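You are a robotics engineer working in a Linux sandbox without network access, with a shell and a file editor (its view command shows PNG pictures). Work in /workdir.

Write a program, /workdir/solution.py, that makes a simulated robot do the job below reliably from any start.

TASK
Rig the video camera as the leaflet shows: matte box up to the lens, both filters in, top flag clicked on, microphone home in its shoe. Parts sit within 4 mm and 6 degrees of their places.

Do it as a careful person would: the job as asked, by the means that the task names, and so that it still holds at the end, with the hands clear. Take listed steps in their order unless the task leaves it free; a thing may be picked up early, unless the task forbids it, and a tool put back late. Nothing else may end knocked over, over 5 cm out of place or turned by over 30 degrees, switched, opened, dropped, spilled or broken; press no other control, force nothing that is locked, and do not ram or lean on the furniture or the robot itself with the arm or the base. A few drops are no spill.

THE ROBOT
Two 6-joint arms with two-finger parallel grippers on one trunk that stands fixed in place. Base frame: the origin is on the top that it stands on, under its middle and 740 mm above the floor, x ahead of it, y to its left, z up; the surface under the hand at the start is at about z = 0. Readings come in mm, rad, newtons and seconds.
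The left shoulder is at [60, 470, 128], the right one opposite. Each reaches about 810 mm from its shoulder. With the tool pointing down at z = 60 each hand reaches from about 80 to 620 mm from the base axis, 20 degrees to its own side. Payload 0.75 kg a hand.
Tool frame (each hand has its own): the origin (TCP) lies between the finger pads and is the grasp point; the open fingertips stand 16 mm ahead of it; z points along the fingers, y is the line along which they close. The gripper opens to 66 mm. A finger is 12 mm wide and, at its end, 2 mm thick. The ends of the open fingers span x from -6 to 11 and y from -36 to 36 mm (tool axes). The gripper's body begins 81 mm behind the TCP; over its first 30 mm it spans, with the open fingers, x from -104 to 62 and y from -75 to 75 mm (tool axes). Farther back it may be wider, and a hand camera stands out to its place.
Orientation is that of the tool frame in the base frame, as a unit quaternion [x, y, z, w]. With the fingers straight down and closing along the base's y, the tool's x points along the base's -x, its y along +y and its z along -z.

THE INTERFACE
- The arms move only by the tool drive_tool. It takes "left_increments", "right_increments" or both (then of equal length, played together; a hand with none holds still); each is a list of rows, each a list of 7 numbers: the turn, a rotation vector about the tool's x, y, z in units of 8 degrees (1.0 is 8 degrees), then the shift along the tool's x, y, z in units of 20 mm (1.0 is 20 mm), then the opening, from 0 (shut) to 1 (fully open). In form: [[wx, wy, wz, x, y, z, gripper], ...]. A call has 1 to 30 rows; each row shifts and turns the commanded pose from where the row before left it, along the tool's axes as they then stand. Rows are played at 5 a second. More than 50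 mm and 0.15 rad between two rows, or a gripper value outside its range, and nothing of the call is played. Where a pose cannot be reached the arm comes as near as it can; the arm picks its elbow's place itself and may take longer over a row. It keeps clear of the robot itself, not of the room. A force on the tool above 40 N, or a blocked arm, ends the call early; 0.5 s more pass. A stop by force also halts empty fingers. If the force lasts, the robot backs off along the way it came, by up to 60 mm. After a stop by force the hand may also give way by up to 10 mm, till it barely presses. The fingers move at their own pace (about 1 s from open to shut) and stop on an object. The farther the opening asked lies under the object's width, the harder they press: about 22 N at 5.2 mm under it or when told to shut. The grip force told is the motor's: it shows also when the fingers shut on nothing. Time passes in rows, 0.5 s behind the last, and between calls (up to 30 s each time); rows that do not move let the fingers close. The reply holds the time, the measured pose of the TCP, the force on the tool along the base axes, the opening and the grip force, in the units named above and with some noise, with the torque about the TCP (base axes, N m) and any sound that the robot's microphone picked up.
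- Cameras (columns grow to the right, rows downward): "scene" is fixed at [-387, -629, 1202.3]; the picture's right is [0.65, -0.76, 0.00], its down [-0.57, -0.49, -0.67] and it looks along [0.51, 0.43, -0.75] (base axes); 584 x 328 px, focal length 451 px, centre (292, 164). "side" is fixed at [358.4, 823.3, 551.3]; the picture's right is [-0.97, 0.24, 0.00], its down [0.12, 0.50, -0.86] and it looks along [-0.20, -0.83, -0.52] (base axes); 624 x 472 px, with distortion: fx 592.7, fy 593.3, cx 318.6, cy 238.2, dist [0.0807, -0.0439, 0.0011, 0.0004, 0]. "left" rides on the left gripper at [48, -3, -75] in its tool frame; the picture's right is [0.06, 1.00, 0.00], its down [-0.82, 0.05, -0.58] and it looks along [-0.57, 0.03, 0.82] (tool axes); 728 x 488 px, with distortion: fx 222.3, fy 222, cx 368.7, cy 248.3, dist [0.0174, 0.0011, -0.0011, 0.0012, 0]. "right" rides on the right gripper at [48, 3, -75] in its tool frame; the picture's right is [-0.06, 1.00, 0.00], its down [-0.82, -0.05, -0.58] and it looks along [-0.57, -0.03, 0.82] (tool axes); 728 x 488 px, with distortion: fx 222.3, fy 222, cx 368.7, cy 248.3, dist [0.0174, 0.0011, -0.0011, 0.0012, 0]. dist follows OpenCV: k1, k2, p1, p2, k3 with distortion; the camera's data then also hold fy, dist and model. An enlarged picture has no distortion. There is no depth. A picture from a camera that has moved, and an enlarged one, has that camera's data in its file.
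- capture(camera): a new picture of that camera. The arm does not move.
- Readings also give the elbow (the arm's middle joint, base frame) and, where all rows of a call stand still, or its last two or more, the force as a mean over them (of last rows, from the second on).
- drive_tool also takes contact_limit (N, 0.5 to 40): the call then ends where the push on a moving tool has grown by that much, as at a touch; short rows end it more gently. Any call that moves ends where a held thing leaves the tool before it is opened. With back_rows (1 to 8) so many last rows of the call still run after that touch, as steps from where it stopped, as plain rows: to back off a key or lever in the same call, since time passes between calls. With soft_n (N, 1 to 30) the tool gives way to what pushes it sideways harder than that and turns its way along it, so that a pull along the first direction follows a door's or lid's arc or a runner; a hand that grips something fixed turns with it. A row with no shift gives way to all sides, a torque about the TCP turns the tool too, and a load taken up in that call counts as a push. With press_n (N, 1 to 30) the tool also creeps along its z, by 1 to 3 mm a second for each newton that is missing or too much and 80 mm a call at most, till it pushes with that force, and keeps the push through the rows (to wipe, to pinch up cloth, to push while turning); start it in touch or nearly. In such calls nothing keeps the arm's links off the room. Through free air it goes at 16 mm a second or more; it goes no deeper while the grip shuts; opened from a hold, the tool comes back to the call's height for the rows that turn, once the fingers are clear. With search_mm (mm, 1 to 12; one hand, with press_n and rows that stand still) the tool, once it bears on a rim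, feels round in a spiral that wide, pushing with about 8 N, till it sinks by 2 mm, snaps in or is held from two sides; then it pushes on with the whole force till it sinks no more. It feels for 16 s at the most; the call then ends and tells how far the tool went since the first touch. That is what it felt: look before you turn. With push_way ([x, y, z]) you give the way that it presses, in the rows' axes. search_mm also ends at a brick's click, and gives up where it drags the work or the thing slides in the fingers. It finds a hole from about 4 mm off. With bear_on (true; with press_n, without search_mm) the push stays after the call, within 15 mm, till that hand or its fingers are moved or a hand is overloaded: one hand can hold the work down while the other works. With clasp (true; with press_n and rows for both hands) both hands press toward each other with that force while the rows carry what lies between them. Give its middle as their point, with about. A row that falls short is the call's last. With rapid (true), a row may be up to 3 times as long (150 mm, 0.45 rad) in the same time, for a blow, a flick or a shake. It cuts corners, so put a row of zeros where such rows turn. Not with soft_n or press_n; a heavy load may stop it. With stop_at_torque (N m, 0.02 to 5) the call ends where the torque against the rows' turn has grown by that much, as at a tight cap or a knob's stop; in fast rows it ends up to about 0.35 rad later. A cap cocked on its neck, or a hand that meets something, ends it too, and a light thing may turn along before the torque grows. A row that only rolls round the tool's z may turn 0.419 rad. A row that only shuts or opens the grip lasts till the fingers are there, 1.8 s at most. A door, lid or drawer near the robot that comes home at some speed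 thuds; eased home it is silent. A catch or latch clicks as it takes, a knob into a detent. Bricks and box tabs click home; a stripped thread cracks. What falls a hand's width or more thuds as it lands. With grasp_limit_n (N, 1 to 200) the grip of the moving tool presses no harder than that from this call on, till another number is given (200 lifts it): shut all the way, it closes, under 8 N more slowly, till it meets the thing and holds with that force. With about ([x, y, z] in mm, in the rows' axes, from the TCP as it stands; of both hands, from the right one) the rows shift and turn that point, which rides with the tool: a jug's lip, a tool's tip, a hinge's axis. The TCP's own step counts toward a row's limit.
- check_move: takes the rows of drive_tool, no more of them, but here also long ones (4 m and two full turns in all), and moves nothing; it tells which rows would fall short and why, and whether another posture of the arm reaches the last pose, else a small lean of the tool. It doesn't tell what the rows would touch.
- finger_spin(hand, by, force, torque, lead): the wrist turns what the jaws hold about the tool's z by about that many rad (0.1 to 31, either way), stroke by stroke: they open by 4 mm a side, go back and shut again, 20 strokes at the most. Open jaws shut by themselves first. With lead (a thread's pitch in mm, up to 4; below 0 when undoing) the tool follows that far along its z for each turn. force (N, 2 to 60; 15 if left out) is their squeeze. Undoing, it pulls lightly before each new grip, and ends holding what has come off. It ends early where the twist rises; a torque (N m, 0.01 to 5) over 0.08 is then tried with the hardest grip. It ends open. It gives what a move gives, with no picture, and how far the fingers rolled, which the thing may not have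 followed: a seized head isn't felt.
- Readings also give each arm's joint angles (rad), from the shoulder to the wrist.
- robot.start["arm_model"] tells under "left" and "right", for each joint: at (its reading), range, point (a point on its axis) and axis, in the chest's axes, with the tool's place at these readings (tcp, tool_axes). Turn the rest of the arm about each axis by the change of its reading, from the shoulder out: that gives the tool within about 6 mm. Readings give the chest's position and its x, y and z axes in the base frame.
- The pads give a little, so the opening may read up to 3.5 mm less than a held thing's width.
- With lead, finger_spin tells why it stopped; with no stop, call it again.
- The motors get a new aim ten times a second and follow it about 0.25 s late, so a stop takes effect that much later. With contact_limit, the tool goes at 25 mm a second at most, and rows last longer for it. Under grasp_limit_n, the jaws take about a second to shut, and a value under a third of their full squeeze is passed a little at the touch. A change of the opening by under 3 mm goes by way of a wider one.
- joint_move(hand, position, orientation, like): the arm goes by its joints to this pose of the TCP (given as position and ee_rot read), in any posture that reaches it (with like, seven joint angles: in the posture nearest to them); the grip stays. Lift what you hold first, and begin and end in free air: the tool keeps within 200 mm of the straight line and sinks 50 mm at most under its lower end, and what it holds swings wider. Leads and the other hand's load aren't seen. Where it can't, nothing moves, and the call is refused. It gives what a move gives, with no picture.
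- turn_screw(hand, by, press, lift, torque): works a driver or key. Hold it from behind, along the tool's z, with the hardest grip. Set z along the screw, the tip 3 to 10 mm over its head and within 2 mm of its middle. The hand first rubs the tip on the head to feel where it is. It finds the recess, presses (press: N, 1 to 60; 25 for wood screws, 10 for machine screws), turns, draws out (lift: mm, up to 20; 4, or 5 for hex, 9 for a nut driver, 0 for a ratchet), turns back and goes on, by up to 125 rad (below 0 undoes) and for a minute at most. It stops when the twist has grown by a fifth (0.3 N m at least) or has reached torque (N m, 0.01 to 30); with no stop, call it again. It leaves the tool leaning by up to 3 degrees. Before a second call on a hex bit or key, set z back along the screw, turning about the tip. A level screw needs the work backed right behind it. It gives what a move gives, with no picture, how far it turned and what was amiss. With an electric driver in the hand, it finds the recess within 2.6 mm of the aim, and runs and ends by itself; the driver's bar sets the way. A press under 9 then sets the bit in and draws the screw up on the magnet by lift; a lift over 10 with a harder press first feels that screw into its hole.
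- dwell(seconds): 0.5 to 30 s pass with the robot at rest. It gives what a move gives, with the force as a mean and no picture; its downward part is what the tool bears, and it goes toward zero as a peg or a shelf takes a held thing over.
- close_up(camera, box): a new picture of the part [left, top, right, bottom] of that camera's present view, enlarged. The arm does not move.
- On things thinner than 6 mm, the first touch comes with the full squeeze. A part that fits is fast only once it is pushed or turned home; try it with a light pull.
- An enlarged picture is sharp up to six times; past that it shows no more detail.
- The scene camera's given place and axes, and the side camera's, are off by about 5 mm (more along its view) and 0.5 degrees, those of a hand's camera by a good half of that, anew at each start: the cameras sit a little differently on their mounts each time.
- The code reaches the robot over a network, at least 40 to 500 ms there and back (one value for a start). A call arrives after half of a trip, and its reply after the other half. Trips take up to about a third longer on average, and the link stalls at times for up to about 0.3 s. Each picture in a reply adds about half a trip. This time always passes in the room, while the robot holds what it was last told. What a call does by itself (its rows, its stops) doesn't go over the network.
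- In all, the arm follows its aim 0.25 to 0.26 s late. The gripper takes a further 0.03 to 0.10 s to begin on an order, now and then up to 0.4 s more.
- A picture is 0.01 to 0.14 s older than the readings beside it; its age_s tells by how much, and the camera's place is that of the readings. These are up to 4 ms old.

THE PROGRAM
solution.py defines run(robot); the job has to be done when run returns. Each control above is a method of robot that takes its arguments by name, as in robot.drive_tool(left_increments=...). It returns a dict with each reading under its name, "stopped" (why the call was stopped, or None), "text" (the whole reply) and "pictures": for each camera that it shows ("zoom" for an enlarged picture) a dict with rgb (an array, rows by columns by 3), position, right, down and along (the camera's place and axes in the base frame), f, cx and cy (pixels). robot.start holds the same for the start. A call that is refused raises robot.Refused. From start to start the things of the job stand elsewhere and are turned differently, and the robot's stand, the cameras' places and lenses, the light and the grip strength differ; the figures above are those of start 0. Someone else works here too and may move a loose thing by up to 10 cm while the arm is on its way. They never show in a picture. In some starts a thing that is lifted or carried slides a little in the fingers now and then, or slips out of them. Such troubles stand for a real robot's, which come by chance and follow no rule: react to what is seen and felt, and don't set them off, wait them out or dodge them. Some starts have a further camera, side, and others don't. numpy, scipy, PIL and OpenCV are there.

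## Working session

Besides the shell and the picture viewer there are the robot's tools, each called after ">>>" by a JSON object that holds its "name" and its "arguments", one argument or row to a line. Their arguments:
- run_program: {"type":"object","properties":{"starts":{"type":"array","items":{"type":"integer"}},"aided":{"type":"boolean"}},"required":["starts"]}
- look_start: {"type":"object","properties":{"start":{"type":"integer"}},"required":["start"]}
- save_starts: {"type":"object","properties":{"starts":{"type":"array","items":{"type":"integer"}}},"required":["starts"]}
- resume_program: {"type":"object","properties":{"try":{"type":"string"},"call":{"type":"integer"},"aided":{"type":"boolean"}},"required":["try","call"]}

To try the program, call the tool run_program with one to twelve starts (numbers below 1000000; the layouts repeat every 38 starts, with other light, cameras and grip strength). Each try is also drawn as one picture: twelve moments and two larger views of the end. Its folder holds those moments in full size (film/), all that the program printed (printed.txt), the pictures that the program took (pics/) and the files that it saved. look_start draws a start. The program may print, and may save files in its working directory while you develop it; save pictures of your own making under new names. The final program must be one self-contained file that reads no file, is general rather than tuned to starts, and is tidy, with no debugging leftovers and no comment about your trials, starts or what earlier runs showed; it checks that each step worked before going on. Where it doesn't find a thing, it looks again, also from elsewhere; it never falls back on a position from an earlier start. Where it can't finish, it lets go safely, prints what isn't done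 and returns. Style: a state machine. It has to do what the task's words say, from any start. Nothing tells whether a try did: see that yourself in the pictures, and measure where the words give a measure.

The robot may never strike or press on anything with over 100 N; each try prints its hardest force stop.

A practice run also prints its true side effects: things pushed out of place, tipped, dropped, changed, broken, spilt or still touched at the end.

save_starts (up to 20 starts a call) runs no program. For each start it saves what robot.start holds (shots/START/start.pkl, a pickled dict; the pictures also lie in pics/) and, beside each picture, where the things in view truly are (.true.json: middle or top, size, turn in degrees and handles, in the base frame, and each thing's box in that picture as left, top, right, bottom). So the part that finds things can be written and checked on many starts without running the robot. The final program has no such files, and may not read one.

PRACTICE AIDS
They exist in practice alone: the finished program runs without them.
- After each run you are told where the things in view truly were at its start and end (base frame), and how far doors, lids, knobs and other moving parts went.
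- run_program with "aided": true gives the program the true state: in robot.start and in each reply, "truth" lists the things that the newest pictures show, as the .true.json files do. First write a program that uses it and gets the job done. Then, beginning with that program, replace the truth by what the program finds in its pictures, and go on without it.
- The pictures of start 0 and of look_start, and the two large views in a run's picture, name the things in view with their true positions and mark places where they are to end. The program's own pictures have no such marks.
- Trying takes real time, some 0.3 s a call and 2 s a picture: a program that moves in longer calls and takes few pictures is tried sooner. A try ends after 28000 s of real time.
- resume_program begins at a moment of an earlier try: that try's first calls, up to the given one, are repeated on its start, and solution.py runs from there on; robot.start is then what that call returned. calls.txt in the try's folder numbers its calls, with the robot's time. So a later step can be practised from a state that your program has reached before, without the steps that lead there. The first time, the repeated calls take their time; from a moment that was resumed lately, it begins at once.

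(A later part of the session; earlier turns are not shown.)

```bash
cd /workdir; ls; ls src exp tools; wc -l src/*; cat tools/build.sh tools/bd.sh tools/lg.sh
```

```text
__pycache__
exp
pics
runs
shots
solution.py
src
start0
tools
view
exp:
base0.py
collect1.py
devwrap.py
e1.py
e2.py
e3.py
e4.py
e5.py
f1.py
guard.py
guard2.py
ident.py
job.py
pick.py
setup.py
slips.py

src:
a_geom.py
b_shape.py
c_models.py
d_image.py
e_arm.py
f_world.py
g_search.py
g_vision.py
h_plan.py
j_hands.py
k_find.py
l_fit.py
m_job.py

tools:
ba.py
ba_box.pkl
ba_flag.pkl
ba_mic.pkl
ba_red.pkl
ba_rig.pkl
bd.sh
bl.py
build.sh
chain.py
cons.py
dev.py
dims_box.json
dims_flag.json
dims_mic.json
dims_rig.json
dims_stand.json
ed.py
find1.py
finger.py
fitdims.py
grips.py
ident.py
ident2.py
jl.py
kin.py
kin2.py
lg.sh
mont.py
ortho.py
ov.py
paints.py
pm.py
pm2.py
poses_box.pkl
poses_flag.pkl
poses_mic.pkl
poses_rig.pkl
poses_stand.pkl
push.py
rec.py
replay.py
show1.py
slips.py
table.py
views.py
wide.py
    97 src/a_geom.py
   170 src/b_shape.py
   147 src/c_models.py
   141 src/d_image.py
   171 src/e_arm.py
   264 src/f_world.py
   104 src/g_search.py
    90 src/g_vision.py
   106 src/h_plan.py
   284 src/j_hands.py
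   157 src/k_find.py
   179 src/l_fit.py
   285 src/m_job.py
  2195 total
#!/bin/bash
# build.sh [dev files...]
cd /workdir; cat src/*.py "$@" > solution.py; python3 -m py_compile solution.py && wc -l solution.py
#!/bin/bash
/workdir/tools/build.sh exp/devwrap.py exp/job.py
#!/bin/bash
# lg.sh run from to [regex]
awk -v a=$2 -v b=$3 '{n=substr($1,2)+0} /^\[/ && n>=a && n<=b' /workdir/runs/$1/log.txt | grep -v "STATE insert" | grep -E "${4:-.}" | cut -c1-${5:-170}
```

```bash
cd /workdir; cat src/m_job.py
```

```text
# --------------------------------------------------------------------- job

class Job:
    """The state machine: each state does one step, checks it, and returns the next state or raises a Setback."""

    def __init__(self, robot):
        self.robot = robot
        self.arms = {hand: Arm(robot, hand) for hand in OTHER}
        self.world = World(self.arms)
        self.vision = Vision(robot, self.world)
        self.hands = Hands(self.world, self.vision)
        self.finder = Finder(self.hands)
        self.name = self.work = self.origin = self.layover = None
        self.flag_fast = self.reviewed = False
        self.attempts, self.setbacks = dict.fromkeys(PARTS, 0), 0

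    def run(self):
        state = self.survey
        while state:
            try:
                state = state()
            except (Setback, self.robot.Refused) as setback:
                print(f'{state.__name__}: {setback}')
                self.setbacks += 1
                state = self.report if state == self.give_up else self.recover if self.setbacks < 16 else self.give_up

    def mounted(self, name):
        return name in self.world.things() and self.world.parent[name] == PLACES[name][0]

    def seated(self, name, mm):
        miss = self.hands.miss(name)
        return self.mounted(name) and norm(miss[:3]) < mm and norm(miss[3:]) < 5 * DEG and (name != 'flag' or self.flag_fast)

    def holding(self):
        return self.work is not None and self.world.parent[self.work.name] == self.work.hand

    def eye_part(self):
        """Has the working hand's camera confirm the part where it lies; tells what it saw."""
        parent = self.world.parent[self.name]
        return self.vision.look(self.work.hand, [parent, self.name] if parent in SHAPES else [self.name])

    def eye_load(self):
        if not self.work.gauge():
            raise Setback(f'the {TITLES[self.name]} is not held as it should be')

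    def let_go(self, parent):
        """Opens the hand on a part that rests on `parent`, and draws back from it."""
        work = self.work
        work.arm.grip(min(work.grip.opening, work.grip.width + (6 if work.name == 'blue' else 10)))
        self.world.attach(work.name, parent)
        self.world.loosen(work.name, spread6(1.5, 1.5), shift(*SHAPES[work.name].middle))
        self.hands.glide(work.hand, backed(self.world.where(work.hand), 45), pace=6, free=False)
        work.arm.opening = Arm.FULL_GAP

    def put_down(self, parent, place):
        """Lowers the held part onto a place, given in the frame of what will bear it, and lets go."""
        work, world = self.work, self.world
        place = world.where(parent) @ place
        self.hands.goto(work.hand, world.joints_for(work.hand, shift(z=LIFT) @ place @ world.where(work.hand, work.name)))
        work.gauge()
        work.move(shift(z=-1) @ place @ world.where(work.hand, work.name))
        self.let_go(parent)

    # States

    def survey(self):
        self.hands.park(*self.arms)
        if not self.finder.find(['leaflet', 'rig']) and 'rig' in self.world.lost:
            raise Setback('the video camera was not found')
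        if self.work is None:
            self.world.bench = self.world.where('rig')[:2, 3] + BENCH
        self.finder.find(['red', 'blue', 'box', 'mic', 'flag'])
        for hand in self.arms:
            self.hands.park(hand)
            self.vision.look(hand, ['rig'])
            self.vision.look(hand, [name for name in self.world.things() if name != 'leaflet'])
        return self.choose

    def choose(self):
        """Picks the first part, in the leaflet's order, that is not in its place."""
        self.name = next((name for name in PARTS if not self.seated(name, 2.2 if self.attempts[name] < 3 else 3.5)), None)
        if self.name is None:
            return self.report if self.reviewed else self.review
        self.attempts[self.name] += 1
        if self.attempts[self.name] > 9:
            return self.give_up
        if self.name == 'box' and self.mounted('flag'):
            self.name = 'flag'
        self.reviewed = False
        if not self.finder.find(['rig', self.name]):
            raise Setback(f'the {TITLES[self.name]} or the video camera was not found')
        if self.hands.engaged(self.name):
            self.world.attach(self.name, PLACES[self.name][0])
        return self.plan

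    def plan(self):
        """Chooses a hand and a grip: to fit the part at once or, where none serves, to set it down better first."""
        self.hands.park(*self.arms)
        options = self.hands.options(self.name)
        chosen, self.layover = self.hands.choose_grip(self.name, options), None
        if chosen is None:
            chosen, self.layover = self.hands.choose_layover(self.name, options, PARTS[self.name].ups)
        self.work = Fitting(self.hands, self.name, *chosen)
        return self.approach

    def approach(self):
        """Brings the open fingers round the part, looking at it again at each step."""
        work, world = self.work, self.world
        self.hands.failed_grips.append((work.hand, world.joints_for(work.hand, work.pick_up())))
        work.arm.opening = work.grip.opening
        self.hands.goto(work.hand, world.joints_for(work.hand, work.pick_up(STANDOFF)))
        for back, pace in ((22, 7), (0, 3), (0, 0)):
            if self.name not in self.eye_part():
                return self.relocate
            if pace:
                self.hands.glide(work.hand, work.pick_up(back), pace=pace)
        self.hands.trim(work.hand, work.pick_up(), np.eye(4), spread6((1.2, 0.8, 1.2), 0.7))
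        if norm((work.pick_up() - world.where(work.hand))[:3, 3]) > 5:
            raise Setback(f'the hand does not get to the {TITLES[self.name]}')
        return self.grasp

    def relocate(self):
        """The part is not where it was: backs off and looks for it afresh."""
        hand, last = self.work.hand, self.world.where(self.name)
        self.hands.glide(hand, self.work.pick_up(STANDOFF), pace=7)
        self.hands.goto(hand, Room(self.world, hand).raised(self.work.arm.q, 90, 50))
        seen = self.eye_part()
        if not seen:
            self.finder.lose(self.name)
        elif self.name not in seen:
            self.finder.drop(self.name, last)
        if self.name not in self.finder.fallen:
            self.finder.spot(hand, [self.name])
        if not self.finder.find([self.name]):
            self.finder.drop(self.name, last)
        return self.choose

    def grasp(self):
        work, world, mounted = self.work, self.world, self.mounted(self.name)
        work.arm.grip(0)
        work.arm.clicked = False
        self.origin = world.parent[self.name], world.value[self.name]
        world.attach(self.name, work.hand)
        self.eye_load()
        self.hands.failed_grips.pop()
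        self.finder.fallen.pop(self.name, None)
        return self.observe if mounted else self.lift

    def lift(self):
        """Raises the part till it is clear of what it stood on or in."""
        work = self.work
        for height, enough in ((LIFT, 8), (20, 0), (20, 0), (20, 0)):
            if Room(self.world, work.hand, alone=True).clearance(work.arm.q) < enough:
                work.move(shift(z=height) @ self.world.where(work.hand), pace=3)
                self.eye_load()
        return self.carry if self.layover is None else self.set_down

    def set_down(self):
        """Leaves a part that lay badly, or sits badly in the hand, on the table, to take it anew."""
        if self.layover is None or self.work.slipped():
            hand, grip = self.work.as_held()
            ups = [unit(k * Z - grip.pose[:3, 2]) for k in (3, 1, 0)]
            self.layover = self.hands.choose_layover(self.name, [(hand, grip)], PARTS[self.name].ups + ups)[1]
        self.put_down(None, self.layover)
        self.finder.fallen[self.name] = self.layover
        return self.choose

    def carry(self):
        """Brings the part to its opening, with a halt on the way to see that it still sits well."""
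        work, free = self.work, OTHER[self.work.hand]
        if not any(self.vision.look(camera, ['rig']) for camera in (free, *self.vision.fixed, work.hand)):
            self.finder.lose('rig')
        if not self.finder.find(['rig'], [free]):
            raise Setback('the video camera was not found')
        self.hands.park(free)
        for out in (36, 14, 14):
            if work.slipped() and not self.hands.choose_grip(self.name, [work.as_held()]):
                return self.set_down
            q = self.world.joints_for(work.hand, shift(z=out * (self.name == 'mic')) @ work.goal(-out))
            if abs(q - work.arm.q) @ Arm.LEVER > 15 and (out < 20 or work.arm.leeway(q) > 0.1):
                self.hands.goto(work.hand, q)
                self.eye_load()
                work.look(work.hand)
        return self.observe

    def observe(self):
        work = self.work
        reserved = [self.world.joints_for(work.hand, work.goal(work.part.slide))]
        before = self.hands.home(self.name, work.part.slide + 4)
        self.hands.watch(OTHER[work.hand], (self.name, work.host), apply(before, work.part.nose),
                         work.part.across @ before[:3, :3].T, reserved)
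        work.inspect()
        if not work.engaged():
            work.line_up()
        return self.insert

    def insert(self):
        work = self.work
        if work.nearly_home():
            return self.seat
        if work.balks > 14:
            raise Setback(f'the {TITLES[self.name]} does not go in')
        work.advance()
        return self.insert

    def seat(self):
        work = self.work
        for attempt in range(7):
            waiting = self.name == 'flag' and not self.flag_fast
            work.press(2 + attempt * (2.0 if waiting else 0.3))
            self.flag_fast |= self.name == 'flag' and work.arm.clicked
            if work.shortfall() < 0.7 + 0.25 * attempt and (self.flag_fast or not waiting):
                break
        return self.release

    def release(self):
        self.let_go(self.work.host)
        self.work.inspect()
        return self.check_box

    def check_box(self):
        """Takes a close look at how the matte box meets the lens, since it slides at a touch."""
        world, hand = self.world, self.work.hand
        self.hands.park(OTHER[hand])
        spot = apply(world.where('rig'), LENS_FRONT)
        self.hands.watch(hand, ('box', 'rig'), spot, world.where('rig')[:3, :1].T)
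        world.loosen('box', spread6((1.5, 0.3, 0.3), 0.4), shift(*SHAPES['box'].middle))
        for radius in (130, 70):
            self.vision.look(hand, ['rig', 'box'], spot + radius * directions(30))
            if self.hands.engaged('box'):
                self.hands.confine('box')
        return self.choose

    def review(self):
        """Sees that each part is still on the finished rig, and takes the hands away."""
        hands = self.work.hand, OTHER[self.work.hand]
        for name, part in PARTS.items():
            self.world.loosen(name, spread6(0.1 + 0.5 * abs(part.way), 0.2))
        seen = self.vision.look(hands[0], ['rig', *PARTS])
        for hand in hands:
            for name in PARTS:
                spot = apply(self.world.where(name), SHAPES[name].middle)
                if name not in seen and self.hands.watch(hand, (name, 'rig'), spot, np.eye(3)):
                    seen += self.vision.look(hand, ['rig', *PARTS]) + self.vision.look(hand, [name])
            self.hands.park(hand)
        for name in reversed(PARTS):
            if name not in seen:
                self.finder.drop(name, self.world.where(name))
        self.reviewed = True
        return self.choose

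    def recover(self):
        """After a setback: goes on with a part that is still held, else starts afresh."""
        work = self.work
        if self.holding() and work.held():
            known = work.gauge()
            if work.engaged() and not (known and work.back_out()):
                return self.release
            self.work = Fitting(self.hands, self.name, work.hand, work.grip)
            return self.lift if known else self.set_down
        if self.holding():
            self.let_go(None)
            self.finder.drop(self.name, self.world.where(self.name))
            self.finder.find([self.name])
        elif self.name in self.finder.fallen and self.name in self.world.things():
            self.finder.drop(self.name, self.world.where(self.name))
        return self.survey

    def give_up(self):
        """Sets down what is held, where it has entered or where it came from, and takes the hands away."""
        work = self.work
        if self.holding() and work.held() and not work.engaged():
            self.put_down(*self.origin)
        elif self.holding():
            self.let_go(work.host if work.held() else None)
        self.hands.park(*self.arms)
        return self.report

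    def report(self):
        undone = [TITLES[name] for name in PARTS if not self.seated(name, 4)]
        print('Not in place: ' + ', '.join(undone) if undone else 'The video camera is rigged.')


def run(robot):
    Job(robot).run()
```

```bash
cd /workdir; cat src/j_hands.py
```

```text
# ------------------------------------------------------------------- parts

PAD = np.array([3.5, 0, 12])
LIFT, STANDOFF = 40, 60

# The tool's pose on a part, the width between the pads, the opening to come with, and whether it serves for fitting.
Grip = collections.namedtuple('Grip', 'pose width opening fits')


def grips(point, closing, width, opening, fits=True, step=4):
    """Grips with the pads at `point`, leaning every way about the line along which they close."""
    frames = [rot(lean * DEG * closing) @ np.c_[np.cross(Z, side * closing), side * closing, -Z]
              for lean in range(-180, 180, step) for side in (1, -1)]
    return [Grip(pose(R, point - R @ PAD), width, opening, fits) for R in frames]


def backed(T, mm):
    """A tool pose drawn back and up by so much."""
    return shift(*(mm * unit(Z - T[:3, 2]))) @ T


class Part:
    """How a part is held, which of its directions may be up when it is set down, and how it goes into its place.

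    It slides along its axis `way` for `slide` mm, with the middle or a corner of its nose, `lead`, going first.
    It is canted by the rotation vector `cant` till, `bite` mm in, the whole nose has entered.
    """

    def __init__(self, holds, ups, way, slide, nose, bite, lead=0 * X, cant=0 * X):
        self.grips, self.ups = holds, ups
        self.way, self.slide, self.bite, self.cant = way, slide, bite, cant
        self.nose, self.lead = np.array(nose, float), nose + lead
        self.across = np.eye(3)[way == 0]


def filter_part(side):
    """A filter is fitted by the edges of its tab; one that has fallen may also be pinched by its frame."""
    by_tab = [grip._replace(fits=grip.pose[2, 2] < -0.35) for grip in grips((0, 21 * side, 96.5), Y, 26, 42)]
    rims = [(21 * side, 96), (-20 * side, 75), (0, 6), *itertools.product((-32, 32), (10, 40, 70))]
    pinches = [grip for y, z in rims for grip in grips((0, y, z), X, 8, 24, False, 15)]
    return Part(by_tab + pinches, [Z, X, -X], -Z, 81, (0, 0, 0), 7, 37 * side * Y, -3 * side * DEG * X)


BOX_GRIPS = grips((0, 0, 134.5), X, 55.8, 66) + [
    grip for side in (-1, 1) for x, y, width in ((19, 44.5, 3), (-20, 35.5, 21))
    for grip in grips((x, y * side, 100), Y, width, width + 18, False, 10)]
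FLAG_GRIPS = grips((-26.5, 0, 7.5), Y, 41.8, 58) + [
    grip for y in (-13, 0, 13) for grip in grips((-26.5, y, 10), X, 18, 32, False, 6)]
MIC_GRIPS = [grip._replace(pose=shift(z=30) @ turn(roll * DEG * X) @ grip.pose)
             for roll in range(-105, 106, 15) for grip in grips((-10, 0, -5), Y, 23.1, 42, step=6)]
PARTS = {'box': Part(BOX_GRIPS, [Z, Y, -Y], -X, 65.95, (-27.95, 0, 15.85), 6),
         'red': filter_part(-1),
         'blue': filter_part(1),
         'flag': Part(FLAG_GRIPS, [Z, X], -Z, 8.15, (-26.5, 0, 0), 3),
         'mic': Part(MIC_GRIPS, [Z], X, 30, (17.9, 0, 1.7), 5)}


class Hands:
    """Motions of the two hands, guided by the estimate."""

    def __init__(self, world, vision):
        self.world, self.vision, self.arms = world, vision, world.arms
        self.failed_grips = []

    def goto(self, hand, q):
        stations = Room(self.world, hand).route(q)
        if stations is None:
            raise Setback(f'no free way for the {hand} arm')
        self.arms[hand].travel(stations)

    def lookout(self, hand, bearing=20, radius=200):
        """A high posture that looks down on the table, turned inward by the bearing; by default that of rest."""
        arm = self.arms[hand]
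        inward = -bearing * DEG * np.sign(arm.shoulder[1])
        return arm.inverse(shift(*arm.shoulder) @ turn(inward * Z) @ pose(rot(np.pi * Y), (radius, 0, 130 + 0.2 * radius)))

    def park(self, *hands):
        for hand in hands:
            if abs(self.arms[hand].q - self.lookout(hand)).max() > 0.05:
                self.goto(hand, self.lookout(hand))

    def visit(self, room, postures):
        """Takes the first of the postures that an arm can reach with ample room; tells whether there was one."""
        for q in postures:
            stations = room.route(q, thorough=False) if room.clearance(q) > 20 else None
            if stations is not None:
                room.arm.travel(stations)
                return True
        return False

    def stations(self, hand, poses):
        found, A = [], self.world.where(hand)
        for B in poses:
            step = offset(inv(A) @ B)
            n = int(max(norm(step[:3]) / 10, norm(step[3:]) / 0.08)) + 1
            found += [self.world.joints_for(hand, A @ nudge(step * k / n)) for k in range(1, n + 1)]
            A = B
        return np.clip(found, self.arms[hand].low - 0.1, self.arms[hand].high + 0.1)

    def glide(self, hand, *poses, **manner):
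        """Moves the hand along straight lines through the poses."""
        return self.arms[hand].creep(self.stations(hand, poses), **manner)

    def trim(self, hand, goal, frame, tolerance):
        """Nudges the fewest joints till a frame that rides with the hand is within the tolerances of its goal."""
        arm = self.arms[hand]
        for _ in range(5):
            T, axes, points = self.world.hand_frames(hand, arm.q)
            miss = offset(inv(T @ frame) @ goal @ frame) / tolerance
            if abs(miss).max() < 1:
                return
            J = adjoint(inv(T @ frame)) @ np.r_[np.cross(points, axes).T, axes.T] / tolerance[:, None]
            steps = [np.linalg.solve((J * used).T @ (J * used) + np.eye(6) / 0.03 ** 2, (J * used).T @ miss)
                     for used in corners(*[(0, 1)] * 6)[1:]]
            best = min(steps, key=lambda step: norm(miss - J @ step) ** 2 + 0.5 * np.count_nonzero(step))
            arm.creep([arm.q + best])

    def home(self, name, out=0.0):
        """A part's place on the rig, or so far short of it."""
        host, place = PLACES[name]
        return self.world.where(host) @ place @ shift(*(-out * PARTS[name].way))

    def miss(self, name):
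        """How far a part's middle is from its place, in the axes of that place: a shift and a turn."""
        middle = shift(*SHAPES[name].middle)
        return offset(inv(self.home(name) @ middle) @ self.world.where(name) @ middle)

    def lead(self, name):
        """Where a part's leading point is, counted from its place."""
        return apply(inv(self.home(name)) @ self.world.where(name), PARTS[name].lead) - PARTS[name].lead

    def depth(self, name):
        """How far a part has gone in."""
        return PARTS[name].slide + self.lead(name) @ PARTS[name].way

    def engaged(self, name):
        part, depth = PARTS[name], self.depth(name)
        return (1.5 < depth < part.slide + 5 and norm(part.across @ self.lead(name)) < 3.5 + 0.05 * depth
                and norm(self.miss(name)[3:]) < 0.3)

    def confine(self, name):
        """Takes in that a part which has entered its opening can only slide along it."""
        part, (host, place), depth = PARTS[name], PLACES[name], max(self.depth(name), 3)
        root = adjoint(shift(*part.nose - depth / 2 * part.way)) * spread6(0.7 + 50 * abs(part.way), 50 / depth)
        T = place @ shift(*(depth - part.slide) * part.way)
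        self.world.correct(name, host, T, np.linalg.inv(root @ root.T))

    def gets_at(self, hand, grip, q):
        """Whether the open hand has room in that posture: its fingers barely, its body with some to spare."""
        room = Room(self.world, hand, grip.opening, padding=7, alone=True)
        return self.arms[hand].leeway(q) > 0 and room.clearance(q) > -2.5

    def best_grip(self, name, options, there, before, ask=True):
        """Of these hands and grips, that with most room and least stretch for taking a part by `before` to `there`."""
        world, here, rough, rated = self.world, self.world.where(name), [], []
        for hand, grip in options:
            arm, poses = self.arms[hand], [T @ grip.pose for T in (here, there, shift(z=LIFT) @ here, before)]
            leans = np.arccos(np.clip([-T[2, 2] for T in poses], -1, 1))
            if leans.max() < 93 * DEG:
                qs = np.array([world.joints_for(hand, T) for T in poses])
                leeway, bends = min(arm.leeway(q) for q in qs), np.minimum(qs[:, 2] - arm.crook, 1.1)
                failures = sum(user == hand and abs(q - qs[0]).max() < 0.2 for user, q in self.failed_grips)
                ease = min(leeway, 0.25) + bends @ [0.2, 0, 0, 0.5] - 0.2 * leans.mean() - 0.3 * failures
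                if leeway > 0:
                    rough.append((ease, hand, grip, qs))
        rough.sort(key=lambda entry: entry[0])
        while rough or rated:
            if rough and (not rated or rough[-1][0] > rated[-1][0]):
                ease, hand, grip, qs = rough.pop()
                coming, leaving = (Room(world, hand, gap, alone=True) for gap in (grip.opening, grip.width + 6))
                standoff = world.joints_for(hand, backed(here @ grip.pose, STANDOFF))
                clear = min(coming.clearance(qs[0]), leaving.clearance(qs[1]), coming.clearance(standoff) - 10)
                if clear > -2.5 and self.gets_at(hand, grip, qs[0]):
                    rated.append((ease - 0.06 * max(7 - clear, 0), hand, grip, qs))
                    rated.sort(key=lambda entry: entry[0])
            else:
                _, hand, grip, qs = rated.pop()
                drawn_in = qs[0] + [0, 0, 0.02, 0, 0, 0]
                if not ask or world.root(name) == hand or self.arms[hand].allows(drawn_in, grip.opening):
                    return hand, grip
        return None

    def options(self, name):
        return list(itertools.product(self.arms, PARTS[name].grips))

    def choose_grip(self, name, options, ask=True):
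        """That one of these hands and grips which best serves to fit the part, or None."""
        options = [(hand, grip) for hand, grip in options if grip.fits]
        return self.best_grip(name, options, self.home(name), self.home(name, PARTS[name].slide + 8), ask)

    def serves(self, name, T):
        """Whether a part could be fitted from that pose."""
        before = self.world.state()
        self.world.put(name, T, np.zeros(6))
        chosen = self.choose_grip(name, self.options(name), ask=False)
        self.world.restore(before)
        return chosen is not None

    def layovers(self, name, ups):
        """Poses for a part at free places on the table, the handiest and those most like its final one first."""
        world, shape, home, found = self.world, SHAPES[name], self.home(name), []
        spots = corners(range(80, 521, 40), range(-480, 481, 40), [15])
        spots = spots[((spots[:, :2] > world.bench[0] + 130) & (spots[:, :2] < world.bench[1] - 150)).all(1)]
        others = [(SHAPES[thing], world.where(thing)) for thing in world.things() if thing != name]
        for other, T in [(TRUNK, np.eye(4))] + others:
            spots = spots[other.depth(apply(inv(T), spots)) < -shape.reach - 35]
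        radii = np.array([norm((spots - arm.shoulder)[:, :2]) for arm in self.arms.values()])
        for stretch in (*radii, radii.max(0)):
            bother = abs(stretch - 330) + 0.5 * norm(spots - home[:3, 3]) + 1000 * (radii.min(0) < 220)
            order = np.argsort(bother)
            for k, up, yaw in itertools.product(order[distinct(spots[order], 70, 4)], ups, range(0, 360, 20)):
                T = turn(yaw * DEG * Z) @ shape.resting(up)
                T = shift(*(spots[k] - apply(T, shape.middle))[:2]) @ T
                found.append((3 * np.arccos(up[2]) + norm(rotvec(inv(home) @ T)) + 0.004 * bother[k], T))
        return [T for _, T in sorted(found, key=lambda entry: entry[0])]

    def choose_layover(self, name, options, ups):
        """A hand and grip, and a pose on the table in which to set a part down, if possible one to fit it from."""
        world, here = self.world, self.world.where(name)
        usable = [(hand, grip) for hand, grip in options
                  if (here @ grip.pose)[2, 2] < 0 and self.gets_at(hand, grip, world.joints_for(hand, here @ grip.pose))]
        usable, second_best = usable[::len(usable) // 60 | 1], None
        for T in self.layovers(name, ups):
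            chosen = self.best_grip(name, usable, T, shift(z=LIFT) @ T)
            if chosen and self.serves(name, T):
                return chosen, T
            if chosen and not second_best and norm(offset(inv(here) @ T) / spread6(60, 30)) > 1:
                second_best = chosen, T
        if not second_best:
            raise Setback(f'there is no way to grip the {TITLES[name]} and set it down better')
        return second_best

    def watch(self, hand, names, spot, axes, reserved=()):
        """Brings a free hand to where its camera best shows how two things meet at a spot, along the given axes.

        What the other hand's camera sees is taken into account, and its reserved postures are kept free.
        """
        world, other = self.world, OTHER[hand]
        scene = [(SHAPES[name], world.where(name), world.blockers(name, other, hand)) for name in names]

        def knowledge(C):
            ray = spot - C[:3, 3]
            focal = 5 * norm(ray)
            lens = Lens(focal, centre=300 - Lens(focal, centre=(0, 0)).project(apply(inv(C), spot)))
            covariance = np.outer(ray, ray) * 0.005 ** 2
            for shape, B, blockers in scene:
                sight = Sight(lens, shape, inv(C) @ B, seen_from(C, blockers), most=150, spacing=14)
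                J = sight.across @ adjoint(inv(B) @ shift(*spot)) / sight.scale[:, None] / (0.4 + 0.002 * norm(ray))
                information = J.T @ (J * sight.weight[:, None]) + np.diag(spread6(2, 0.4) ** -2)
                covariance += np.linalg.inv(information)[:3, :3] + np.eye(3) / (1 + len(sight))
            return np.linalg.inv(covariance)

        known = 0.3 * knowledge(world.where(eye_of(other)))
        room = Room(world, hand, reserved=reserved)
        for distances in ((140, 190, 250), (330, 420, 520)):
            views = [(np.trace(axes @ np.linalg.inv(known + knowledge(C)) @ axes.T), q)
                     for q, C in room.viewpoints(spot, distances)]
            if self.visit(room, [q for _, q in sorted(views, key=lambda view: view[0])]):
                return True
        return False

    def overlook(self, spot, radius, eyes):
        """Brings a hand to where its camera has a free view round a spot, unlike that from earlier eyes; tells which."""
        world = self.world
        around = spot + radius * directions(40) * [1, 1, 0.3]

        def fault(C, blockers):
            P = apply(inv(C), around)
            free = self.vision.lens[hand].inside(self.vision.lens[hand].project(P))
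            for shape, B, grow in seen_from(C, blockers) + [(world.shape(hand), world.where(hand, eye_of(hand)), 1)]:
                free &= shape.hit(inv(B)[:3, 3], apply(inv(B), P), grow) > 1
            ray = C[:3, 3] - spot
            alike = any(unit(ray) @ unit(eye - spot) > 0.87 for eye in eyes)
            return alike - free.mean() - 0.2 * unit(ray)[2] + 0.001 * norm(ray)

        for hand in sorted(self.arms, key=lambda hand: norm(spot - self.arms[hand].shoulder)):
            self.park(OTHER[hand])
            room, others = Room(world, hand), world.blockers(None, None, hand)
            views = sorted(room.viewpoints(spot, 1.5 * radius + np.array([130, 210, 300])), key=lambda view: fault(view[1], others))
            if self.visit(room, [q for q, _ in views]):
                return hand
        return None
```

```bash
cd /workdir; cat src/k_find.py src/l_fit.py
```

```text
# ----------------------------------------------------------------- finding

class Finder:
    """Finds things whose places are not known."""

    LOOKOUTS = ((20, 200), (65, 200), (-20, 200), (45, 360), (0, 340), (80, 320))

    def __init__(self, hands):
        self.hands, self.world, self.vision = hands, hands.world, hands.vision
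        self.fallen, self.traced = {}, []

    def lose(self, name):
        """The thing, with all that it stands in or bears, is elsewhere on the table."""
        self.world.lost.add(self.world.root(name))

    def drop(self, name, last):
        """The part has come loose at that pose, and may lie any way up."""
        self.world.put(name, last, spread6(80, 20))
        self.fallen[name] = last
        self.lose(name)

    def rests(self, name):
        """The likely ways for a thing to lie, and at what heights."""
        if name not in self.fallen:
            return [self.world.where(name, self.world.root(name))]
        levels = (0, 160) if self.fallen[name][2, 3] > 120 else (0,)
        return [shift(z=level) @ SHAPES[name].resting(up) for up in (Z, X, -X, Y, -Y, -Z) for level in levels]

    def lodgings(self, name):
        """The poses that a part can have in its opening, and in the stand."""
        part = PARTS[name]
        poses = [self.hands.home(name, out) for out in np.arange(0, part.slide - part.bite, 12)]
        if name in IN_STAND and 'stand' in self.world.things():
            poses += [self.world.where('stand') @ place for place in IN_STAND.values()]
        return poses

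    def suppose(self, name, T):
        """Puts a thing, with all that it stands in or bears, at T, and leaves open what the table does not fix."""
        world, root = self.world, self.world.root(name)
        B = T @ world.where(root, name)
        world.put(root, B, np.zeros(6))
        spread = spread6((80, 80, 40), 20) if root in self.fallen else spread6((80, 80, 0.4), (0.05, 0.05, 20))
        world.loosen(root, spread, pose(B[:3, :3].T, SHAPES[root].middle))
        world.lost.discard(root)

    def trials(self, search, poses, mm, degrees):
        """Fits of the thing, one near each of the poses."""
        fits = []
        for T in poses:
            self.suppose(search.name, T)
            ray = apply(inv(T), search.camera[:3, 3]) - search.shape.middle
            within = np.c_[np.diag(spread6(mm, degrees)), np.r_[0.01 * mm * ray, 0, 0, 0]]
            fits.append(self.world.fit(search.picture, search.eye, search.name, within=within))
            self.lose(search.name)
        return fits

    def accept(self, search, fit):
        self.suppose(search.name, search.camera @ fit.guess)
        self.world.absorb(fit, search.eye, search.name)

    def examine(self, camera, name, middle, table):
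        """Enlarges a place and takes the thing to stand there if one pose of it clearly fits."""
        shape = SHAPES[name]
        picture = self.vision.shoot(camera, middle + (shape.reach + 35) * directions(30))
        if picture is None:
            return False
        search = Search(self.world, picture, eye_of(camera), name, table)
        poses = search.sweep(search.in_line(self.rests(name), middle))
        good = [fit for fit in self.trials(search, search.varied(poses, 5), 3 + 0.05 * shape.reach, 5)
                if fit.quality > (0.62 if name in ('rig', 'box') else 0.7) and fit.share > 0.55
                and search.stain(fit.T, unseen=0.6)[0] > 0.55]
        if good:
            self.accept(search, max(good, key=lambda fit: fit.merit + 0.2 * search.stain(fit.T)[0]))
        return bool(good)

    def borne(self, name, T):
        """Whether a part at T would touch something, and go through nothing."""
        shape = SHAPES[name]
        gaps = [separation(shape, T, other, B, 20) for other, B, _ in self.world.blockers(name, None)]
        return -10 < min(apply(T, shape.points)[:, 2].min(), *gaps) < 9

    def hunches(self, search, point, known):
        """Fits of a fallen part near a place, the best first: by a search, and from poses that it is known to take."""
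        name, shape = search.name, search.shape
        starts = search.in_line(self.rests(name), point) + [search.centred(upright(up), point) for up in directions(90)]
        found = self.trials(search, search.varied(search.sweep(starts, 0.4), 10), 3 + 0.05 * shape.reach, 7)
        known = [T for T in known if norm(apply(T, shape.middle) - point) < 100]
        fits = self.trials(search, known, 2.5, 2) + [fit for fit in found if self.borne(name, search.camera @ fit.T)]
        say('HUNCH', search.eye, name, point.round(), *['%.2f,%.2f,%.2f,n%d%s:%s' % (f.quality, search.tint(f.T), f.share, f.count, '' if f in fits else '!', judge(name, search.camera @ f.T)) for f in sorted(set(fits + found), key=lambda fit: (0.45 - fit.quality) * fit.share ** 0.4)[:5]])  # DEV
        return sorted((fit for fit in fits if fit.quality > 0.58 and fit.count > 50 and search.tint(fit.T) > 0.55),
                      key=lambda fit: (0.45 - fit.quality) * fit.share ** 0.4)

    def trace(self, name, point):
        """Looks for a fallen part at a place, from close by and from one side after another, till two views agree."""
        world, shape, eyes, earlier = self.world, SHAPES[name], [], []
        if any(norm(point - other) < 50 for other in self.traced):
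            return False
        self.traced.append(point)
        for _ in range(4):
            hand = self.hands.overlook(point, shape.reach, eyes)
            if hand is None:
                break
            table = Search(world, self.vision.shoot(hand), eye_of(hand), name).table
            picture = self.vision.shoot(hand, point + (shape.reach + 45) * directions(30))
            for other in world.things():
                world.unsettle(world.root(other), 0.7, 0.4)
                self.vision.match(picture, hand, other)
            search = Search(world, picture, eye_of(hand), name, table)
            fits = self.hunches(search, point, earlier + self.lodgings(name))
            if not fits:
                break
            best = search.camera @ fits[0].T
            if fits[0].quality > 0.66 and any(norm(apply(T - best, shape.points)).max() < 9 for T in earlier):
                self.accept(search, fits[0])
                world.ground(name)
                return True
            earlier += search.varied([search.camera @ fit.T for fit in fits], 3)
            eyes.append(search.camera[:3, 3])
            point = apply(best, shape.middle)
        return False

    def spot(self, camera, names):
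        """Looks for those of the things that are lost, beginning with one camera as it stands."""
        for name in names:
            if name in self.world.things():
                continue
            search = Search(self.world, self.vision.shoot(camera), eye_of(camera), name)
            poses = search.sweep(search.all_over(self.rests(name)))
            middles = np.array([apply(T, search.shape.middle) for T in poses])
            for point in middles[distinct(middles, 70, 2)]:
                if self.trace(name, point) if name in self.fallen else self.examine(camera, name, point, search.table):
                    break

    def landing(self, name):
        """Where a part would be if it had fallen straight down."""
        last = apply(self.fallen[name], SHAPES[name].middle)
        path = np.linspace(last, last * [1, 1, 0], 30)
        solid = np.any([SHAPES[other].depth(apply(inv(self.world.where(other)), path)) > -10
                        for other in self.world.things()], 0) | (path[:, 2] < 25)
        return path[solid.argmax()]

    def find(self, names, hands=tuple(OTHER)):
        """Looks for lost things where they fell, with the fixed cameras, then with these hands from place to place."""
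        self.traced = []
        for name in set(names) & set(self.fallen) - set(self.world.things()):
            if not self.trace(name, self.landing(name)):
                self.hands.park(*hands)
        for camera in self.vision.fixed:
            self.spot(camera, names)
        for lookout, hand in itertools.product(self.LOOKOUTS, hands):
            if set(names) <= set(self.world.things()):
                break
            if self.hands.visit(Room(self.world, hand), [self.hands.lookout(hand, *lookout)]):
                self.spot(hand, names)
        return set(names) <= set(self.world.things())


# ----------------------------------------------------------------- fitting

class Fitting:
    """One part in one hand, on its way into its place."""

    def __init__(self, hands, name, hand, grip):
        self.hands, self.world, self.vision = hands, hands.world, hands.vision
        self.name, self.hand, self.grip = name, hand, grip
        self.part, self.host, self.arm = PARTS[name], PLACES[name][0], hands.arms[hand]
        self.balks, self.stuck, self.aside, self.lag = 0, False, np.zeros(2), np.zeros(6)
        self.hold_at_entry = None

    def pick_up(self, back=0):
        """The hand's pose for taking the part where it lies, or so far back from that."""
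        return backed(self.world.where(self.name) @ self.grip.pose, back)

    def held(self):
        return self.arm.opening == 0 and max(self.grip.width - 5, 0.7) < self.arm.gap < self.grip.width + 4

    def depth(self):
        return self.hands.depth(self.name)

    def entered(self):
        """Whether the whole nose has been seen to go in."""
        return self.hold_at_entry is not None

    def engaged(self):
        return self.entered() or self.hands.engaged(self.name)

    def nearly_home(self):
        return self.entered() and self.depth() > self.part.slide - 5

    def hold(self):
        """The hand's pose on the part. Once that has entered it swivels between the pads, and the hand need not follow."""
        T = self.world.where(self.hand, self.name)
        swivel = rotvec(inv(self.hold_at_entry) @ T)[1] if self.entered() else 0.0
        return T @ shift(*PAD) @ turn((np.clip(swivel, -2 * DEG, 2 * DEG) - swivel) * Y) @ shift(*-PAD)

    def box_gap(self):
        """How far the box that takes this part stands from the lens."""
        return self.hands.miss('box')[0] if self.host == 'box' else 0.0

    def goal(self, depth, aside=(0, 0)):
        """The hand's pose for the part to be so far in. A part that is in the box draws the box toward the lens."""
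        part, place = self.part, self.hands.home(self.name)
        if self.host == 'box' and self.engaged():
            draw = np.clip(self.box_gap() + 0.7, 0, 0.5 + 4 * self.depth() / part.slide)
            place = place @ shift(-draw)
            if self.entered():
                place = self.hands.home('box', max(self.box_gap() - draw, -0.7)) @ PLACES[self.name][1]
        cant = part.cant * np.clip(2 - depth / (part.bite + 3), 0, 1)
        lead = part.lead + (depth - part.slide) * part.way + aside @ part.across
        return place @ shift(*lead) @ turn(cant) @ shift(*-part.lead) @ self.hold()

    def move(self, *poses, pace=2.0, force=np.zeros(3)):
        """Glides through the poses and pushes with the force, given in the part's axes, at its leading point."""
        push = self.hands.home(self.name)[:3, :3] @ force, apply(self.world.where(self.name, self.hand), self.part.lead)
        stopped = self.arm.creep(self.hands.stations(self.hand, poses) + self.lag, pace, False, push)
        if stopped or not self.held():
            raise Setback(stopped or f'the {TITLES[self.name]} is no longer in the hand')

    def insist(self, goal, pace):
        """Moves to the goal, and from then on aims the joints further by some of what they fell short."""
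        def limited(turns, mm):
            return turns / max(1, norm(turns * Arm.LEVER) / mm)

        self.move(goal, pace=pace)
        short = self.world.joints_for(self.hand, goal) - self.arm.q
        self.lag = limited(0.9 * self.lag + 0.6 * limited(short, 4), 7 if self.entered() else 3)

    def look(self, camera):
        """Looks at the nose and its opening, or at the whole part once the nose is in; tells what was seen."""
        shape, own = SHAPES[self.name], camera == self.hand
        if self.depth() > self.part.bite or (own and self.name == 'box'):
            spans = np.c_[shape.low - 20, shape.high + 20]
        else:
            spans = self.part.nose[:, None] + np.outer([28, shape.high[1] + 24, 28], [-1, 1])
        names = [self.name, self.host][::1 if own else -1] + ['rig'] * (self.host == 'box')
        return self.vision.look(camera, names, apply(self.world.where(self.name), corners(*spans)))

    def gauge(self):
        """Measures how the part sits in the hand, where it may have slid and swivelled; tells if that worked."""
        world, cameras, pads = self.world, (self.hand, *self.vision.fixed, OTHER[self.hand]), shift(*PAD)
        world.loosen(self.name, spread6(1.5, 3), world.where(self.hand, self.name) @ pads)
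        if not self.held() or self.vision.look(self.hand, [self.name]):
            return self.held()
        reach = norm(apply(world.where(self.name, self.hand), SHAPES[self.name].points) - PAD).max()
        around = apply(world.where(self.hand), PAD + reach * directions(30))
        poses = [pads @ turn(swivel * DEG * Y) @ inv(self.grip.pose @ pads) for swivel in range(-105, 106, 15)]
        return self.vision.decide(self.name, self.hand, poses, spread6((5, 1, 5), (4, 6, 4)), pads,
                                  {camera: self.vision.shoot(camera, around) for camera in cameras})

    def slipped(self):
        """Whether the part sits quite otherwise in the hand than it was taken."""
        change = offset(inv(self.grip.pose) @ self.hold())
        return norm(change[:3]) > 8 or norm(change[3:]) > 10 * DEG

    def as_held(self):
        return self.hand, self.grip._replace(pose=self.hold())

    def inspect(self):
        """Measures the part against what takes it, allowing that all of them have given a little."""
        world, seen = self.world, []
        world.loosen(self.name, spread6(0.3, (0.5, 1.2, 0.5)), self.grip.pose @ shift(*PAD))
        world.unsettle('rig', 0.2, 0.1)
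        if self.host == 'box':
            world.loosen('box', spread6((1.0, 0.1, 0.1), (0.1, 0.4, 0.3)), shift(-8, 0, 16))
        for camera in (self.hand, OTHER[self.hand], *self.vision.fixed):
            seen += self.look(camera)
            if min(seen.count(self.name), seen.count(self.host)) > 1:
                break
        for name in (self.name, self.host):
            if name not in seen:
                raise Setback(f'the {TITLES[name]} is not where it should be')
        if self.depth() < 1.5:
            self.hold_at_entry = None
        elif not self.entered() and self.engaged() and self.depth() > self.part.bite:
            self.hold_at_entry = self.hold()
        for name in [self.name] * self.entered() + ['box'] * (self.host == 'box'):
            self.hands.confine(name)

    def line_up(self):
        """Holds the part just short of its opening, and square to it."""
        self.lag = np.zeros(6)
        self.move(self.goal(-3.5, self.aside))
        self.inspect()
        if self.depth() < 0:
            lead = self.world.where(self.name, self.hand) @ shift(*self.part.lead)
            self.hands.trim(self.hand, self.goal(-3.5, self.aside), lead, spread6(0.4 + 1.5 * abs(self.part.way), 0.6))

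    def probe(self, depth):
        """Goes on to that depth and pushes lightly while circling."""
        self.insist(self.goal(depth, self.aside), 1.2)
        swing, force = min(0.7 + 0.3 * self.balks, 1.8), min(1.5 + 0.25 * self.balks, 3.0)
        circles = [self.goal(depth, self.aside + swing * np.sin(a / 4) * np.array([np.cos(a), np.sin(a)]))
                   for a in np.linspace(0, 4 * np.pi, 11)]
        self.move(*circles, pace=0.8, force=force * self.part.way)

    def advance(self):
        """One step further in: by feel at the opening or where the part sticks, else in a longer stride."""
        before = max(self.depth(), 0)
        if self.stuck or not self.entered():
            stride = 1.5
            self.probe(before + stride)
        else:
            stride = min(before + 4, 18, self.part.slide - before)
            self.insist(self.goal(before + stride), 2)
        self.inspect()
        self.stuck = self.depth() - before < max(1, 0.4 * stride) or not (self.engaged() or self.depth() < 1.5)
        if self.stuck and not self.nearly_home():
            self.balks += 1
            self.aside = np.array([np.cos(2.4 * self.balks), np.sin(2.4 * self.balks)]) * (self.balks > 3)
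            if self.engaged():
                self.ease_back(2)
            else:
                self.line_up()

    def ease_back(self, mm):
        self.move(self.goal(self.depth() - mm - norm(self.lag * Arm.LEVER) / 3, self.aside))
        self.inspect()

    def press(self, force):
        """Pushes the part home, and eases off again."""
        self.move(self.goal(self.part.slide + 1), pace=1, force=force * self.part.way)
        self.insist(self.goal(self.part.slide), 1)
        self.inspect()

    def shortfall(self):
        """How far the part, or the box that takes it, is from its stop."""
        return max(-self.hands.miss(self.name)[:3] @ self.part.way, self.box_gap())

    def back_out(self):
        """Draws a part that has barely entered out again, step by step; tells whether it is free."""
        for _ in range(5):
            if -2 < self.depth() < 20 and not self.nearly_home():
                self.ease_back(7)
        return self.depth() < 0
```

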